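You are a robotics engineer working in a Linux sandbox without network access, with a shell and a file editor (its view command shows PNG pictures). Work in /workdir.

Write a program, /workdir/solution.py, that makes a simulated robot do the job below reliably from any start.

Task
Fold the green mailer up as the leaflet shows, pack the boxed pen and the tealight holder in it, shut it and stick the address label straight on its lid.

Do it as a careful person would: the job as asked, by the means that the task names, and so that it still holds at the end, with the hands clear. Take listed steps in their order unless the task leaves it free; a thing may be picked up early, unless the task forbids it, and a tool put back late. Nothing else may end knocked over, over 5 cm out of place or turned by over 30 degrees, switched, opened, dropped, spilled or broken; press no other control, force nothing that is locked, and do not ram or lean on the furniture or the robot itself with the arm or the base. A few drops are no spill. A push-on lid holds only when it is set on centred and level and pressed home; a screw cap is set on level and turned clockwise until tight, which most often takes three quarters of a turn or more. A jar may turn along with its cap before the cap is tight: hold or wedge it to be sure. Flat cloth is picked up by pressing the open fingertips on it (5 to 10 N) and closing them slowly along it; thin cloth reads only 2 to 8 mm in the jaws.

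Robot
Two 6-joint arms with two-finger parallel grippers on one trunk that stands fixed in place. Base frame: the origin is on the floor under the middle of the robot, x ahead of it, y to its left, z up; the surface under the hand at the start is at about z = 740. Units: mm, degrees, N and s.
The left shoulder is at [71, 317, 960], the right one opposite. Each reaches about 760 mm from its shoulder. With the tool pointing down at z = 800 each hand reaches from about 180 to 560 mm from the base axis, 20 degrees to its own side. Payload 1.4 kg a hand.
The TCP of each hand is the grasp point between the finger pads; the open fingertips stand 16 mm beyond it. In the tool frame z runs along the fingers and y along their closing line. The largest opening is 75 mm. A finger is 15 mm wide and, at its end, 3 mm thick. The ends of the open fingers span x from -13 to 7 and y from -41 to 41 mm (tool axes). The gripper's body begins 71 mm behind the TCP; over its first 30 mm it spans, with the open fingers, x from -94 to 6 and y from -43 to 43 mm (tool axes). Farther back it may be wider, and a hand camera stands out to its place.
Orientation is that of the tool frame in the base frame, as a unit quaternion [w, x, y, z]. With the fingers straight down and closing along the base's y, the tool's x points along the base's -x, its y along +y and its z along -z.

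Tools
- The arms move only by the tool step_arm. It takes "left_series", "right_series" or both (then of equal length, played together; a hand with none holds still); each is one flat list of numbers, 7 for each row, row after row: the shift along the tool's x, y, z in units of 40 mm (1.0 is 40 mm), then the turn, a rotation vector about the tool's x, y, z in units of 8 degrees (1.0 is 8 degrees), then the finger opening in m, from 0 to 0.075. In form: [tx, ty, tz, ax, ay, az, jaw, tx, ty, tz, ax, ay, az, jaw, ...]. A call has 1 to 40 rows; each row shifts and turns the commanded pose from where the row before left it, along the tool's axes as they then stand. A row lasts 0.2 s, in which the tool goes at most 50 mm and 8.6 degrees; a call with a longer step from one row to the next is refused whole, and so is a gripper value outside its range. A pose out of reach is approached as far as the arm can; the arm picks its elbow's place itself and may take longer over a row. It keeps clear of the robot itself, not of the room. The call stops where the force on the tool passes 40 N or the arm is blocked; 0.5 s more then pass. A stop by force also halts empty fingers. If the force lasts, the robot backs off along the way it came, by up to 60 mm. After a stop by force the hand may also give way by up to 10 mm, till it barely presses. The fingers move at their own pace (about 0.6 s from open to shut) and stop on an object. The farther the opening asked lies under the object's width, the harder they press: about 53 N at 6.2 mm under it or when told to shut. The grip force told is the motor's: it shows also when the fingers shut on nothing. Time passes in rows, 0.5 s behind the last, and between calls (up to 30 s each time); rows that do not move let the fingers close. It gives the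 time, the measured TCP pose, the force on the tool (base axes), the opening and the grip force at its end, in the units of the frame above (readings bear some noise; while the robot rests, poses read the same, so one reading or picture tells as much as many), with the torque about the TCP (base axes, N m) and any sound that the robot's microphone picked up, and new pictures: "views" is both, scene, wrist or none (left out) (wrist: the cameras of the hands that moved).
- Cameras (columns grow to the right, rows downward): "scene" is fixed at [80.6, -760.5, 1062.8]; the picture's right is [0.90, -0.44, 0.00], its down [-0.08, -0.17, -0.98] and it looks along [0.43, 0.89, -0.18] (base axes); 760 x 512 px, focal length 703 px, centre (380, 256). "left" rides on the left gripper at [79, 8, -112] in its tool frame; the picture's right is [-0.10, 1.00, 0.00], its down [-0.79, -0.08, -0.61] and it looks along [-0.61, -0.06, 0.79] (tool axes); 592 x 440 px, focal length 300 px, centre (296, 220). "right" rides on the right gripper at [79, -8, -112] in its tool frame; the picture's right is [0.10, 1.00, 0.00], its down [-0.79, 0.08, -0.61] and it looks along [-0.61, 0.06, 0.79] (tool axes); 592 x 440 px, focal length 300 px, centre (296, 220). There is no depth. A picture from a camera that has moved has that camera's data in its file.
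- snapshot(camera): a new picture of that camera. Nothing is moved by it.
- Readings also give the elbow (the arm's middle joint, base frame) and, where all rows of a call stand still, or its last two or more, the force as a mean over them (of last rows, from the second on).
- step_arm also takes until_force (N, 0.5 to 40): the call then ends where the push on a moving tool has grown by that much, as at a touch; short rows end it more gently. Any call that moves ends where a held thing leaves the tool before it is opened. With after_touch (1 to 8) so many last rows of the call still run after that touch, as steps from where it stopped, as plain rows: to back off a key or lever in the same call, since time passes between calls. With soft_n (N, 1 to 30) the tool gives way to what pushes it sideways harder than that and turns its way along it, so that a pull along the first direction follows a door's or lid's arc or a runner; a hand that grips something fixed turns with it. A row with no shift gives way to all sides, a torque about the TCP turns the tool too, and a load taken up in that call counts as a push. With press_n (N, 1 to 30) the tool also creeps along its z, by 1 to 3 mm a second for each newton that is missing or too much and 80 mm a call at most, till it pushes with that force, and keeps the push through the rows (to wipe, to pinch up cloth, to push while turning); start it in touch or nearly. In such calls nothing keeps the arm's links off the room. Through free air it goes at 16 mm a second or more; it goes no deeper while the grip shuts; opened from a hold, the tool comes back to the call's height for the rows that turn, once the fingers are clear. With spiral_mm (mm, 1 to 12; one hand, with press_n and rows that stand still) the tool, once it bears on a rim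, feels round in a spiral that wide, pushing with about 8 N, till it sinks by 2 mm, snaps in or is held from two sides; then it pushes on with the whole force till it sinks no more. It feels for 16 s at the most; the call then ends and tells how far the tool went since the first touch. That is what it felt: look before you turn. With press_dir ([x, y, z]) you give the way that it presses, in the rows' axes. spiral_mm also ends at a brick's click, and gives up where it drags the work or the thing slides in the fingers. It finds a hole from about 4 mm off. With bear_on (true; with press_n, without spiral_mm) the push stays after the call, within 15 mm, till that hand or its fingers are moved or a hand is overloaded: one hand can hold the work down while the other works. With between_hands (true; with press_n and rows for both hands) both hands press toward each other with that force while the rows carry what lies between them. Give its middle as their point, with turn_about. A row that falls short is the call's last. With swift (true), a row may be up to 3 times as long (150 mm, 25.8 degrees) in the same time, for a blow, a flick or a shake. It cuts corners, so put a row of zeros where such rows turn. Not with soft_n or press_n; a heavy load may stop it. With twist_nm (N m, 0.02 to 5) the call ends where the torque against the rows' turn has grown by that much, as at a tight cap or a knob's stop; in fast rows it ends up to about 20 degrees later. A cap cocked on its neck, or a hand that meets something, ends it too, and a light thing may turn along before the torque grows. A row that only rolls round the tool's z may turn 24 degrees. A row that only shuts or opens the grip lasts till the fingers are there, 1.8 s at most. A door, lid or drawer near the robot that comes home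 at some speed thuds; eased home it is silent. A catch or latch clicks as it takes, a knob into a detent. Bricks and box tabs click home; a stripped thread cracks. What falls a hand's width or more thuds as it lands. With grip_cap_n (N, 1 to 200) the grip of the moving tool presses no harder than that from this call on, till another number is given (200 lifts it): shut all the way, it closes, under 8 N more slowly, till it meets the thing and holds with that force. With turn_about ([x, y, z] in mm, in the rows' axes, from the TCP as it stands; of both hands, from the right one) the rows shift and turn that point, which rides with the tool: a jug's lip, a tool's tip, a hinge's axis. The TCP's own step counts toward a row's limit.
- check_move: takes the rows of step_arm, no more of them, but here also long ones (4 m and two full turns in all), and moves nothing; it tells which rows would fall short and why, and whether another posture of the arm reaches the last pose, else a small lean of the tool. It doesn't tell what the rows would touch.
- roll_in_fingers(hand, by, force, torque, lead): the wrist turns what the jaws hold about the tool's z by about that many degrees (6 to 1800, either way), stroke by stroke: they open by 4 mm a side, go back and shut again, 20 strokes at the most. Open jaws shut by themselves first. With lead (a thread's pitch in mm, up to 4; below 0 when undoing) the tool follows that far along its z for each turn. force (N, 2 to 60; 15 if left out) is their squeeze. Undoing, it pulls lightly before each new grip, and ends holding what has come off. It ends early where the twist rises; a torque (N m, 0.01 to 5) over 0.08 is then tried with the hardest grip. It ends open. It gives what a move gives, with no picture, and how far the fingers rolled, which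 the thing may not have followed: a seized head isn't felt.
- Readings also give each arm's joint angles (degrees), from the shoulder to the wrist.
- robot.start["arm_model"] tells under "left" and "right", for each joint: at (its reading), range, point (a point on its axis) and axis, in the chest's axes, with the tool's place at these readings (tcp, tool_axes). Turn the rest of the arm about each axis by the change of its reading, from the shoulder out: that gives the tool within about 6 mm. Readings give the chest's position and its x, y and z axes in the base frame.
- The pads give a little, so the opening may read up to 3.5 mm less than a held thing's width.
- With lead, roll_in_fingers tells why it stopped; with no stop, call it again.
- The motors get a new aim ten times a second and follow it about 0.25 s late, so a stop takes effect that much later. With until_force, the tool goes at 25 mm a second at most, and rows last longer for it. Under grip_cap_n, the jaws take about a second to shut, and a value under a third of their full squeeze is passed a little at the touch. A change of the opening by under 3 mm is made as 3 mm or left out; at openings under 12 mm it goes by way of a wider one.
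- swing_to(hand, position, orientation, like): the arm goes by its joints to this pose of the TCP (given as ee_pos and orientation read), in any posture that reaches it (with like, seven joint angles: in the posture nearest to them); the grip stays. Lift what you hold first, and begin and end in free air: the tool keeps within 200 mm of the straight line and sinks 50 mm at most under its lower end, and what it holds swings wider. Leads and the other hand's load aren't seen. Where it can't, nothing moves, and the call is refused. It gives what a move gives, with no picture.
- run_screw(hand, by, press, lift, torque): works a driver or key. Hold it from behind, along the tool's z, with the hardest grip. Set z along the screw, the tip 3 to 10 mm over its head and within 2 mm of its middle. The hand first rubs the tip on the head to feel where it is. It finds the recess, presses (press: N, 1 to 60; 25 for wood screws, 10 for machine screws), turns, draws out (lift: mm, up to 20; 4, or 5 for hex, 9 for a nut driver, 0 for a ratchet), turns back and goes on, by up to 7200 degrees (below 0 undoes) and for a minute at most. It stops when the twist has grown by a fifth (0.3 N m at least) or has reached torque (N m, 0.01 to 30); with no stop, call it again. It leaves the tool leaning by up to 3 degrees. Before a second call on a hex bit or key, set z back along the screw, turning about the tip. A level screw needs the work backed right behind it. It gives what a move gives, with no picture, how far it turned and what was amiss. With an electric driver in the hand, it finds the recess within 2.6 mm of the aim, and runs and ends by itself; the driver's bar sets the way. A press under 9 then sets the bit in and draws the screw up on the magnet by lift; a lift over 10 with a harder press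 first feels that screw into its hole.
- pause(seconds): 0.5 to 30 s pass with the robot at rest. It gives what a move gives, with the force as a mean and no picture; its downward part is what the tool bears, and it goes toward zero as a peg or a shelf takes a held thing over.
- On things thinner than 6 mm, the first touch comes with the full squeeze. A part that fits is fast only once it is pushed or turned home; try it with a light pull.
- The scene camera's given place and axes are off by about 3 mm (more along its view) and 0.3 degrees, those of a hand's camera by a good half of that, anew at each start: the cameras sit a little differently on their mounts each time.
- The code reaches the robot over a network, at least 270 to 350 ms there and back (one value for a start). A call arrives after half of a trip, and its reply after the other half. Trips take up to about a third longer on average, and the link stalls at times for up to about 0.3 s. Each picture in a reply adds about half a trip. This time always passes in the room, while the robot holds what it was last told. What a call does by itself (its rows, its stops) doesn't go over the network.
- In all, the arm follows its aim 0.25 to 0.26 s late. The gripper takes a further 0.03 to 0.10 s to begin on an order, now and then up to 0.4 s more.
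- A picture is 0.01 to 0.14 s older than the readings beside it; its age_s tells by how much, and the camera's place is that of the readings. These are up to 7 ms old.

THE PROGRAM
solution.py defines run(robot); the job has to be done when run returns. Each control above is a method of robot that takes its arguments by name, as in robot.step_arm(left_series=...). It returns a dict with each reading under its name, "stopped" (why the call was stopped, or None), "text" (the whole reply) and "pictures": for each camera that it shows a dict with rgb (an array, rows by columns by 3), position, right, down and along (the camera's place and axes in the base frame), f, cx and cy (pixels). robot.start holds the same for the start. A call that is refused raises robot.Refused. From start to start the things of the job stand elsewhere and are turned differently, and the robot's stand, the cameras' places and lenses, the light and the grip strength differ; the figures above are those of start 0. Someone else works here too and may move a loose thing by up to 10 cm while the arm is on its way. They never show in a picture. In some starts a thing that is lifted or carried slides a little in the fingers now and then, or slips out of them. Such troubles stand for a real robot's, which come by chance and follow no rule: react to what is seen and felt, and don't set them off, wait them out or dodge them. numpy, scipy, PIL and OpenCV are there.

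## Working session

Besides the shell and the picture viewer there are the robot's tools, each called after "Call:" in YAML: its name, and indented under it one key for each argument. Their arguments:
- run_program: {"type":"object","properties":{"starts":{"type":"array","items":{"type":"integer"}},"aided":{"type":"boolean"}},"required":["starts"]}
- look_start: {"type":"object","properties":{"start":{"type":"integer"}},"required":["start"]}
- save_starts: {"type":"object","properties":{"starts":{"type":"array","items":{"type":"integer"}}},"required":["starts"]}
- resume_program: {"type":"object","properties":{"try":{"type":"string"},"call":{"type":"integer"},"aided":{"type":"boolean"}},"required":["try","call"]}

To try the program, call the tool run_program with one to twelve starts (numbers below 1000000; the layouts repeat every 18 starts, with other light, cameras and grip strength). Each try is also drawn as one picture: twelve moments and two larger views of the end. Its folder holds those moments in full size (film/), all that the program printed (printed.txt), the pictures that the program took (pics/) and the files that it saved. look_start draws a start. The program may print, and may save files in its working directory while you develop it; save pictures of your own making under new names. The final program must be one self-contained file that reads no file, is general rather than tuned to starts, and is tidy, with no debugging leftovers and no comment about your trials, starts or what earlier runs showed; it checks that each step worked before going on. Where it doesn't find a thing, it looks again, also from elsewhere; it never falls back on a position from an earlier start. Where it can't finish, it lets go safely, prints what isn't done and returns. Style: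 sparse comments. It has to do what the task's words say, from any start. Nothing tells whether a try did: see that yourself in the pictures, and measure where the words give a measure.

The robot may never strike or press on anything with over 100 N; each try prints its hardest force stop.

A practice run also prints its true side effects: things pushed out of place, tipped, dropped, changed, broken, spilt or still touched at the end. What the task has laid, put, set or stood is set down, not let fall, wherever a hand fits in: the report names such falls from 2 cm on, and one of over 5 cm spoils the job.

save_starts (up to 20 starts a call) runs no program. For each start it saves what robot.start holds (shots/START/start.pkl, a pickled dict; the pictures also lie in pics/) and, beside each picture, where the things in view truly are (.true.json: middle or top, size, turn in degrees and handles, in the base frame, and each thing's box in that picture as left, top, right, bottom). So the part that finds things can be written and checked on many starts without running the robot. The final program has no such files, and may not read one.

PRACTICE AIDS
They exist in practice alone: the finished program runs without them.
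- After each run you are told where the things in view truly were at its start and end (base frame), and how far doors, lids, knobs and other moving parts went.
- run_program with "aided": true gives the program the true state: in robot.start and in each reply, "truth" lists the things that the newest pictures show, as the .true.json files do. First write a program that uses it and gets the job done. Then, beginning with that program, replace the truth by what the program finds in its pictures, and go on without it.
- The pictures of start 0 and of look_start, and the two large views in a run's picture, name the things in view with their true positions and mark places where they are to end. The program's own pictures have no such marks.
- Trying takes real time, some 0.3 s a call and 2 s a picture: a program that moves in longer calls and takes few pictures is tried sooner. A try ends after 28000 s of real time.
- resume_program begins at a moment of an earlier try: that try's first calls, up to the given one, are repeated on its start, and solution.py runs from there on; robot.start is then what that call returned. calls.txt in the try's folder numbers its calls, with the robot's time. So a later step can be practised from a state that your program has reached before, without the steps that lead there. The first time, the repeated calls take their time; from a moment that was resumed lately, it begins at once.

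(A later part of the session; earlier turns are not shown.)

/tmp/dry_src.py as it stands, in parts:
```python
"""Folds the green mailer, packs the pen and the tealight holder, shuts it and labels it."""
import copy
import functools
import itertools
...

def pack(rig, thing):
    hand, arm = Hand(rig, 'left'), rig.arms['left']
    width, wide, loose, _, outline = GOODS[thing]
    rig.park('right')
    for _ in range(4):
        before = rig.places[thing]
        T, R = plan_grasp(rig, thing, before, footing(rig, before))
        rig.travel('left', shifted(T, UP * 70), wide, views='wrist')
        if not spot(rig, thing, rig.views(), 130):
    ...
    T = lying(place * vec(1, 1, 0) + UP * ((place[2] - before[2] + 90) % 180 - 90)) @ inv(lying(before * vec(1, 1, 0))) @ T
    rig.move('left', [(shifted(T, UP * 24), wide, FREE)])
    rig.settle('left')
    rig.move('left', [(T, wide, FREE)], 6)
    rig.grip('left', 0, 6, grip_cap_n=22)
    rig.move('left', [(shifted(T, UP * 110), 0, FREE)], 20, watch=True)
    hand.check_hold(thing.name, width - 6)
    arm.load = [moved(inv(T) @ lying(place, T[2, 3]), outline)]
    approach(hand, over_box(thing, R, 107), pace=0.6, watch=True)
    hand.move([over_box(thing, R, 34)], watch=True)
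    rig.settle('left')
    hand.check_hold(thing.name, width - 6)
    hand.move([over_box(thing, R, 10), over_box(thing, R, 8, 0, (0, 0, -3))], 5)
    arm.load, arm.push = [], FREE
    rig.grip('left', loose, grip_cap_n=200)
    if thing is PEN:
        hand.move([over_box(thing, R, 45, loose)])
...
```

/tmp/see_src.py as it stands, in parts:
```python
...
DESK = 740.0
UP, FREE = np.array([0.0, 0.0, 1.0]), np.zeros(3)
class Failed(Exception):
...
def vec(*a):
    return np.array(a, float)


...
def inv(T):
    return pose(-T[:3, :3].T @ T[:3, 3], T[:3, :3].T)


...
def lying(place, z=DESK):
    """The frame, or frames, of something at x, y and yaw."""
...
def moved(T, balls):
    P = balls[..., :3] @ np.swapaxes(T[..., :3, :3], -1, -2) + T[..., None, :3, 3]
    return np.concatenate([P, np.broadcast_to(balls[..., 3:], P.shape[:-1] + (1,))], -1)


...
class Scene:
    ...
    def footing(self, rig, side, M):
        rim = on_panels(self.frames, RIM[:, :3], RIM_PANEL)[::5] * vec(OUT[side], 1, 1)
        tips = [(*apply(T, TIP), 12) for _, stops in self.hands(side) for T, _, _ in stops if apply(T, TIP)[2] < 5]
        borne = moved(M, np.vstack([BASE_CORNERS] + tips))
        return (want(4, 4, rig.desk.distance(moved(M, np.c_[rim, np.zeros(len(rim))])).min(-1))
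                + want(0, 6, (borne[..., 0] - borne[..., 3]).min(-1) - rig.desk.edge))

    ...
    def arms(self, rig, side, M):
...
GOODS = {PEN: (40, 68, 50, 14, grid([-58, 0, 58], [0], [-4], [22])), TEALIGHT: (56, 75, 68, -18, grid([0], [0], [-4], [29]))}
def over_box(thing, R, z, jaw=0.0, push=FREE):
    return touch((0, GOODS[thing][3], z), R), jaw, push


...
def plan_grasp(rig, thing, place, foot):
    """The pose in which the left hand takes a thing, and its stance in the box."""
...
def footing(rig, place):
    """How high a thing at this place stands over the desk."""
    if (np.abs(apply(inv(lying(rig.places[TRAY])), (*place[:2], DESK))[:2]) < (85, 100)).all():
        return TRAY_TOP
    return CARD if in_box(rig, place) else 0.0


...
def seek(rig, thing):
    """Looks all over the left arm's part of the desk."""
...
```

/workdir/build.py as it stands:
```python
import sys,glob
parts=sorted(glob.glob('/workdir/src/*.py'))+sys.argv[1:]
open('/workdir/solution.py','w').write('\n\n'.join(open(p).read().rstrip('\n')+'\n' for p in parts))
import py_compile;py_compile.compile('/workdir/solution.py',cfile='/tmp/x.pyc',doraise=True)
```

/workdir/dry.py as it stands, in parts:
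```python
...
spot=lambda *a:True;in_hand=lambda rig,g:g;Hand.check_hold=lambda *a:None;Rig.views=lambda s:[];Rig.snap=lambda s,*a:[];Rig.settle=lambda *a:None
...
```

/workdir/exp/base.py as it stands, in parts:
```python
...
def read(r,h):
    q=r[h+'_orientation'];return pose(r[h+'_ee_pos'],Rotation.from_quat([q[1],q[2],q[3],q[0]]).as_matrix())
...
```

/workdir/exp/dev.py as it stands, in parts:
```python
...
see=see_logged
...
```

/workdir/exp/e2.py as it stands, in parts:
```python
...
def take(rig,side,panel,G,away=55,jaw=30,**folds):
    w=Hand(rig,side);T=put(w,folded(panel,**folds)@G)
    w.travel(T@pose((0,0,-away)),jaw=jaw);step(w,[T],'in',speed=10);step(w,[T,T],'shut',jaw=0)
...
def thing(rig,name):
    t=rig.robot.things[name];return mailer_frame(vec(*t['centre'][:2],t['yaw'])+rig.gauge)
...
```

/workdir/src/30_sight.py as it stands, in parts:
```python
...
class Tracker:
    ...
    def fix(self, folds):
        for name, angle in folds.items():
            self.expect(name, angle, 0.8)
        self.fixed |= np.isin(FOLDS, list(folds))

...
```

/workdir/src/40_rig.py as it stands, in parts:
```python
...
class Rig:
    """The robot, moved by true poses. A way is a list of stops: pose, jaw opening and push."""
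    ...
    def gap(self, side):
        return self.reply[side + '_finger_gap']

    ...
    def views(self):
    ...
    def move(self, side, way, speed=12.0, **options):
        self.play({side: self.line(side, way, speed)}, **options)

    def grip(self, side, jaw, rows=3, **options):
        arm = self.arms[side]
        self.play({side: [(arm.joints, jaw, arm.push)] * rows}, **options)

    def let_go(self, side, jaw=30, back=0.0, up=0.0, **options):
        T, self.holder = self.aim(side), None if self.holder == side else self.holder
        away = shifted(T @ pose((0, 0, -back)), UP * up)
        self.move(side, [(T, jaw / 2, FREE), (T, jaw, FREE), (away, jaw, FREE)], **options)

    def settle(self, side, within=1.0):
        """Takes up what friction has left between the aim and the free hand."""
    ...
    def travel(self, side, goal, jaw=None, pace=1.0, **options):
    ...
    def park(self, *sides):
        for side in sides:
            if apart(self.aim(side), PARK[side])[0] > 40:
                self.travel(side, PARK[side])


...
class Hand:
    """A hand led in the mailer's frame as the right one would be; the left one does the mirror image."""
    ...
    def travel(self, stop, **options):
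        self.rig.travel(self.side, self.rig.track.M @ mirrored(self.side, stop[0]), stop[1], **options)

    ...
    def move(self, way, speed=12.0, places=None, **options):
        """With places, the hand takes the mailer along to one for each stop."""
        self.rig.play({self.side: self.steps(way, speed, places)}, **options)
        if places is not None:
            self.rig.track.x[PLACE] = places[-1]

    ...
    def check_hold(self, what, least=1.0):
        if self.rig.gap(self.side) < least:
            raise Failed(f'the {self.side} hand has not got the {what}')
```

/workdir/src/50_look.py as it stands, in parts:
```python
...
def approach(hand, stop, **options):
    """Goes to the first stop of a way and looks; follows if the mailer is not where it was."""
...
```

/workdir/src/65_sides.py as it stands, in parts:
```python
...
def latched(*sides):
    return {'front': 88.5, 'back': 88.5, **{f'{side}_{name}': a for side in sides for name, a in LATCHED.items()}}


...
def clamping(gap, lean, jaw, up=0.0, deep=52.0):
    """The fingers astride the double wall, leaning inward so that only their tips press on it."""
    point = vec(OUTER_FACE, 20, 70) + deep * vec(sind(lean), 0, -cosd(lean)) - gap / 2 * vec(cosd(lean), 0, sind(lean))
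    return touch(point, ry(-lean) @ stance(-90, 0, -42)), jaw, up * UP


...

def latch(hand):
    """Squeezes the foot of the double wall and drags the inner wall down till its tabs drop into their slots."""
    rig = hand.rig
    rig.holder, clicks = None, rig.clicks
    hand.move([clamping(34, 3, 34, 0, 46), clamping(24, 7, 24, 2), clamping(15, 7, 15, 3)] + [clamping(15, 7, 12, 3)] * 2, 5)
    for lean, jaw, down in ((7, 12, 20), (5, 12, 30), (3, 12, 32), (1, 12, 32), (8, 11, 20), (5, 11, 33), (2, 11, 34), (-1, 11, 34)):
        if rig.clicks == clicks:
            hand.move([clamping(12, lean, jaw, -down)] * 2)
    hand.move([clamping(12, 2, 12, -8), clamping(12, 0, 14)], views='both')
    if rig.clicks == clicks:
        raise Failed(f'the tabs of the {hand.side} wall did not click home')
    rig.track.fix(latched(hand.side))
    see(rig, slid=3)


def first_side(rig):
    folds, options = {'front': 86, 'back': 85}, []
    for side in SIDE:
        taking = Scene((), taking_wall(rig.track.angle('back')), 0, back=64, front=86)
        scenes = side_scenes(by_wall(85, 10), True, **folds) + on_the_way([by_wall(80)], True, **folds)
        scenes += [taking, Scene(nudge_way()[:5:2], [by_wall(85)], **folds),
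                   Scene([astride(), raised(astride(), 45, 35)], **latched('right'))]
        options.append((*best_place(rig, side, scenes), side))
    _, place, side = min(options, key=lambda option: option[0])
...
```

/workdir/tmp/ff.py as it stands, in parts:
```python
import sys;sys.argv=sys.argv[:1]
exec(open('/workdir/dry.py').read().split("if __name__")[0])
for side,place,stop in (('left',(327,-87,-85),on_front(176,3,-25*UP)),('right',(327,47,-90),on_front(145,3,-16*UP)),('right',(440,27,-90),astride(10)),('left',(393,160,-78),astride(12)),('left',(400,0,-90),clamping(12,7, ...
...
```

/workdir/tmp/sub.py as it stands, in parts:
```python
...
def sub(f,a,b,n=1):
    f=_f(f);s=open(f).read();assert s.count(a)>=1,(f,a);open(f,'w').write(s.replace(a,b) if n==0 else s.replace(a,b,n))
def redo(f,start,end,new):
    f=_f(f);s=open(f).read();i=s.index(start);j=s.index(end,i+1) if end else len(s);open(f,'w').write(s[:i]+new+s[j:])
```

```bash
cd /workdir
cat > /tmp/ed.py <<'EOF'
exec(open('tmp/sub.py').read())
redo('65_','def latch(hand):','def first_side','''def latch(hand):
    """Squeezes the foot of the double wall and presses on its top till the tabs drop into their slots."""
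    rig = hand.rig
    rig.holder, clicks = None, rig.clicks
    for jaw, squeeze in ((0, 17), (12, 200), (0, 23), (0, 14)):
        with contextlib.suppress(Failed):
            hand.move([clamping(34, 3, 34, 0, 46), clamping(24, 7, 24, 2), clamping(16, 7, 16, 3)], 5)
            hand.move([clamping(14, 7, jaw, 3)] * 4, grip_cap_n=squeeze)
            for lean, down in ((7, 20), (5, 29), (2, 32)):
                if rig.clicks == clicks:
                    hand.move([clamping(12, lean, jaw, -down)] * 2)
        hand.move([clamping(12, 2, jaw, -8), clamping(12, 0, jaw), clamping(12, 0, 16)], views='both', grip_cap_n=200)
        if rig.clicks > clicks:
            rig.track.fix(latched(hand.side))
            see(rig, slid=3)
            return
        see(rig, slid=3)
    raise Failed(f'the tabs of the {hand.side} wall did not click home')


''')
sub('00_','import copy\n','import contextlib\nimport copy\n')
redo('70_','def pack(rig, thing):',"    approach(hand, over_box(thing, R, 107)",'''def take(rig, thing):
    """Picks a thing up with the left hand; gives the stance in which to set it down."""
    width, wide, _, _, outline = GOODS[thing]
    for _ in range(6):
        planned = rig.places[thing]
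        first, R = plan_grasp(rig, thing, planned, footing(rig, planned))

        def over(height):
            x, y, turn = rig.places[thing] - planned * UP
            return lying((x, y, (turn + 90) % 180 - 90), DESK + height) @ inv(lying(planned * vec(1, 1, 0))) @ first

        rig.travel('left', over(70), wide, views='wrist')
        if not spot(rig, thing, rig.views(), 130):
            seek(rig, thing)
            continue
        if np.linalg.norm((rig.places[thing] - planned)[:2]) > 15:
            continue
        before = rig.places[thing]
        rig.move('left', [(over(26), wide, FREE)], views='wrist')
        if spot(rig, thing, rig.views(), 130) and np.linalg.norm((rig.places[thing] - before)[:2]) < 7:
            rig.settle('left')
            rig.move('left', [(over(0), wide, FREE)], 6)
            rig.grip('left', 0, 6, grip_cap_n=22)
            if abs(rig.gap('left') - width) < 6:
                rig.move('left', [(over(110), 0, FREE)], 20, watch=True)
                rig.arms['left'].load = [moved(inv(over(0)) @ lying(rig.places[thing], first[2, 3]), outline)]
                return R
            rig.grip('left', wide, grip_cap_n=200)
        rig.let_go('left', wide, up=45)
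    raise Failed(f'the {thing.name} could not be picked up')


def pack(rig, thing):
    hand, arm = Hand(rig, 'left'), rig.arms['left']
    width, _, loose, _, _ = GOODS[thing]
    rig.park('right')
    R = take(rig, thing)
    hand.check_hold(thing.name, width - 6)
''')
sub('40_','''        self.move(side, [(T, jaw / 2, FREE), (T, jaw, FREE), (away, jaw, FREE)], **options)''','''        self.move(side, [(T, max(jaw / 2, self.arms[side].jaw), FREE), (T, jaw, FREE), (away, jaw, FREE)], **options)''')
EOF
python3 /tmp/ed.py && python3 build.py exp/dev.py && cat tmp/sub.py && python3 dry.py 0 2>&1 | tail -20
```

```text
import glob as _g
def _f(f): return f if '/' in f else _g.glob('/workdir/src/'+f+'*')[0]
def sub(f,a,b,n=1):
    f=_f(f);s=open(f).read();assert s.count(a)>=1,(f,a);open(f,'w').write(s.replace(a,b) if n==0 else s.replace(a,b,n))
def redo(f,start,end,new):
    f=_f(f);s=open(f).read();i=s.index(start);j=s.index(end,i+1) if end else len(s);open(f,'w').write(s[:i]+new+s[j:])
start 0 [387. 110. -75.] edge 276.0
   first side wall [366. 146. -72.] ik 8 lapproach:1279 thing -1 rbody roll_side:1603 
   pen [380.  86. -82.] FAILED the boxed pen could not be picked up pack_pen:2063 pack:1808 take:1801
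   calls 160 t 395 cpu 33
```

```bash
cd /workdir && cat dry.py
```

```text
"""dry.py starts... : runs the stages on a perfect, blind robot with saved desk maps (reach / clearance check)."""
import sys,pickle,os,time,traceback
sys.path.insert(0,'/workdir')
src='\n\n'.join(open('/workdir/src/'+f).read() for f in sorted(os.listdir('/workdir/src')) if f.endswith('.py'));open('/tmp/dry_src.py','w').write(src)
exec(compile(src,'/tmp/dry_src.py','exec'))
np.set_printoptions(precision=0,suppress=True,linewidth=200)
NAMES=('f+','f-','body','wrist','boom','cam','motor','link','link2','fore','upper')
class Fake:
    Refused=RuntimeError
    def __init__(s):
        s.T={h:PARK[h].copy() for h in SIDE};s.jaw={h:75. for h in SIDE};s.t=0;s.start=s.reply();s.n=0;s.clear()
    def clear(s): s.low=(99,'');s.thing=(99,'');s.arms=(99,'');s.card=(99,'')
    def reply(s):
        r=dict(t=round(s.t,1),stopped=None,text='click' if any(f.name=='latch' for f in traceback.extract_stack()) else '',pictures={})
        for h in SIDE:
            q=Rotation.from_matrix(s.T[h][:3,:3]).as_quat()
            r.update({h+'_ee_pos':list(s.T[h][:3,3].round(1)),h+'_orientation':[q[3],*q[:3]],h+'_finger_gap':s.jaw[h],h+'_wrist_force':[0,0,0],h+'_grasp_force':0})
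        return r
    def step_arm(s,**k):
        st=[f for f in traceback.extract_stack() if f.filename=='/tmp/dry_src.py' and f.name not in('play','move','travel','grip','settle')];w='%s:%d'%(st[-1].name,st[-1].lineno)
        A={h:np.reshape(k[h+'_series'],(-1,7)) for h in SIDE if h+'_series' in k};n=len(list(A.values())[0]);s.n+=1
        for i in range(n):
            for h in A:
                r=A[h][i]
                if np.linalg.norm(r[:3])*40>50 or np.linalg.norm(r[3:6])*8>8.6: print('ROW TOO LONG',w,r*100)
                s.T[h]=s.T[h]@pose(r[:3]*40,rot(r[3:6]*8));s.jaw[h]=r[6]*1000;s.low=min(s.low,(solve_arm(h,s.T[h])[1],h[0]+w))
            if i%2==0 or i==n-1:
                P={h:arm_parts(h,true_pose(h,s.rig.arms[h].joints,np.zeros(24)) if i==n-1 else s.T[h],s.jaw[h]) for h in SIDE}
                for h in A:
                    for j in range(2,10):
                        s.thing=min(s.thing,(s.rig.desk.distance(P[h][j]).min(),h[0]+NAMES[j]+' '+w))
                g=between(joined(P['left'][2:]),joined(P['right'][2:]))
                if g<min(s.arms[0],30): s.arms=min((between(a,b),NAMES[i+2]+'-'+NAMES[j+2]+' '+w) for i,a in enumerate(P['left'][2:]) for j,b in enumerate(P['right'][2:]))
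        s.t+=.2*n+1;return s.reply()
    def snapshot(s,**k): return s.reply()
def see(rig,folds=None,*a,**k):
    for n,v in (folds or {}).items(): rig.track.expect(n,v,2)
spot=lambda *a:True;in_hand=lambda rig,g:g;Hand.check_hold=lambda *a:None;Rig.views=lambda s:[];Rig.snap=lambda s,*a:[];Rig.settle=lambda *a:None
LABEL.locate=lambda v,w,p,near,r:(near.copy(),True)
_bp=best_place;LOG=[]
def why(rig,side,scenes,origin,place,thr=2.5):
    return ' '.join('%s%d=%.0f'%(t.__name__[0],k,c) for k,sc in enumerate(scenes) for t in (Scene.reach,Scene.footing,Scene.things,Scene.arms) for c in [np.sum(t(sc,rig,side,lying((origin+sc.share*(place-origin))[None])))] if c>thr)
def best_place(rig,side,scenes,origin=None,**k):
    c,p=_bp(rig,side,scenes,origin,**k);LOG.append('%s%.0f%s%s'%(side[0].upper(),c,p,why(rig,side,scenes,rig.track.place if origin is None else origin,p)));return c,p
def world(s):
    d,t,th,pl=pickle.load(open('/workdir/tmp/desk%d.pkl'%s,'rb'));f=Fake();rig=f.rig=Rig(f);rig.track.x[PLACE]=t['x'][PLACE];rig.desk=Desk.__new__(Desk);rig.desk.__dict__.update(d)
    rig.places={k:pl[k.name] for k in (PEN,TEALIGHT,LABEL,TRAY)};return f,rig
if __name__=='__main__':
  V='-v' in sys.argv
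  for s in [int(a) for a in sys.argv[1:] if a[0]!='-']:
    f,rig=world(s);print('start',s,rig.track.place,'edge',rig.desk.edge);t0=time.time()
    FROM=[a[2:] for a in sys.argv if a[:2]=='--']
    if FROM:
        rig.track.x[PLACE]=max(400,rig.desk.edge+90),40,-85
        for n,v in SHUT_BOX.items(): rig.track.expect(n,v,2)
    for name,fn in STEPS[1:] if not FROM else STEPS[int(FROM[0]):]:
        f.clear();err=''
        try: fn(rig)
        except Failed as e: err='FAILED %s '%e+' '.join('%s:%d'%(x.name,x.lineno) for x in traceback.extract_tb(sys.exc_info()[2])[1:4])
        o=['%s %.0f %s'%(k,*v) for k,v,lim in (('ik',f.low,9),('thing',f.thing,6),('arms',f.arms,24)) if v[0]<lim]
        if o or err or V: print('  ',name.split(' the ')[-1],rig.track.place,*o,err,*(['\n        ',*LOG] if V else []))
        LOG.clear()
        if err: break
    print('   calls',f.n,'t %.0f'%f.t,'cpu %.0f'%(time.time()-t0))
```

```bash
cd /workdir && python3 - <<'EOF'
exec(open('tmp/sub.py').read())
sub('/workdir/dry.py',"LABEL.locate=","_gap=Rig.gap\ndef gap(s,h):\n    f=sys._getframe(1);return f.f_locals['width'] if f.f_code.co_name=='take' else _gap(s,h)\nRig.gap=gap\nLABEL.locate=")
EOF
python3 dry.py 0 2>&1 | tail -20; python3 build.py exp/dev.py
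```

```text
start 0 [387. 110. -75.] edge 276.0
   first side wall [366. 146. -72.] ik 8 lapproach:1279 thing -1 rbody roll_side:1603 
   calls 208 t 577 cpu 44
```

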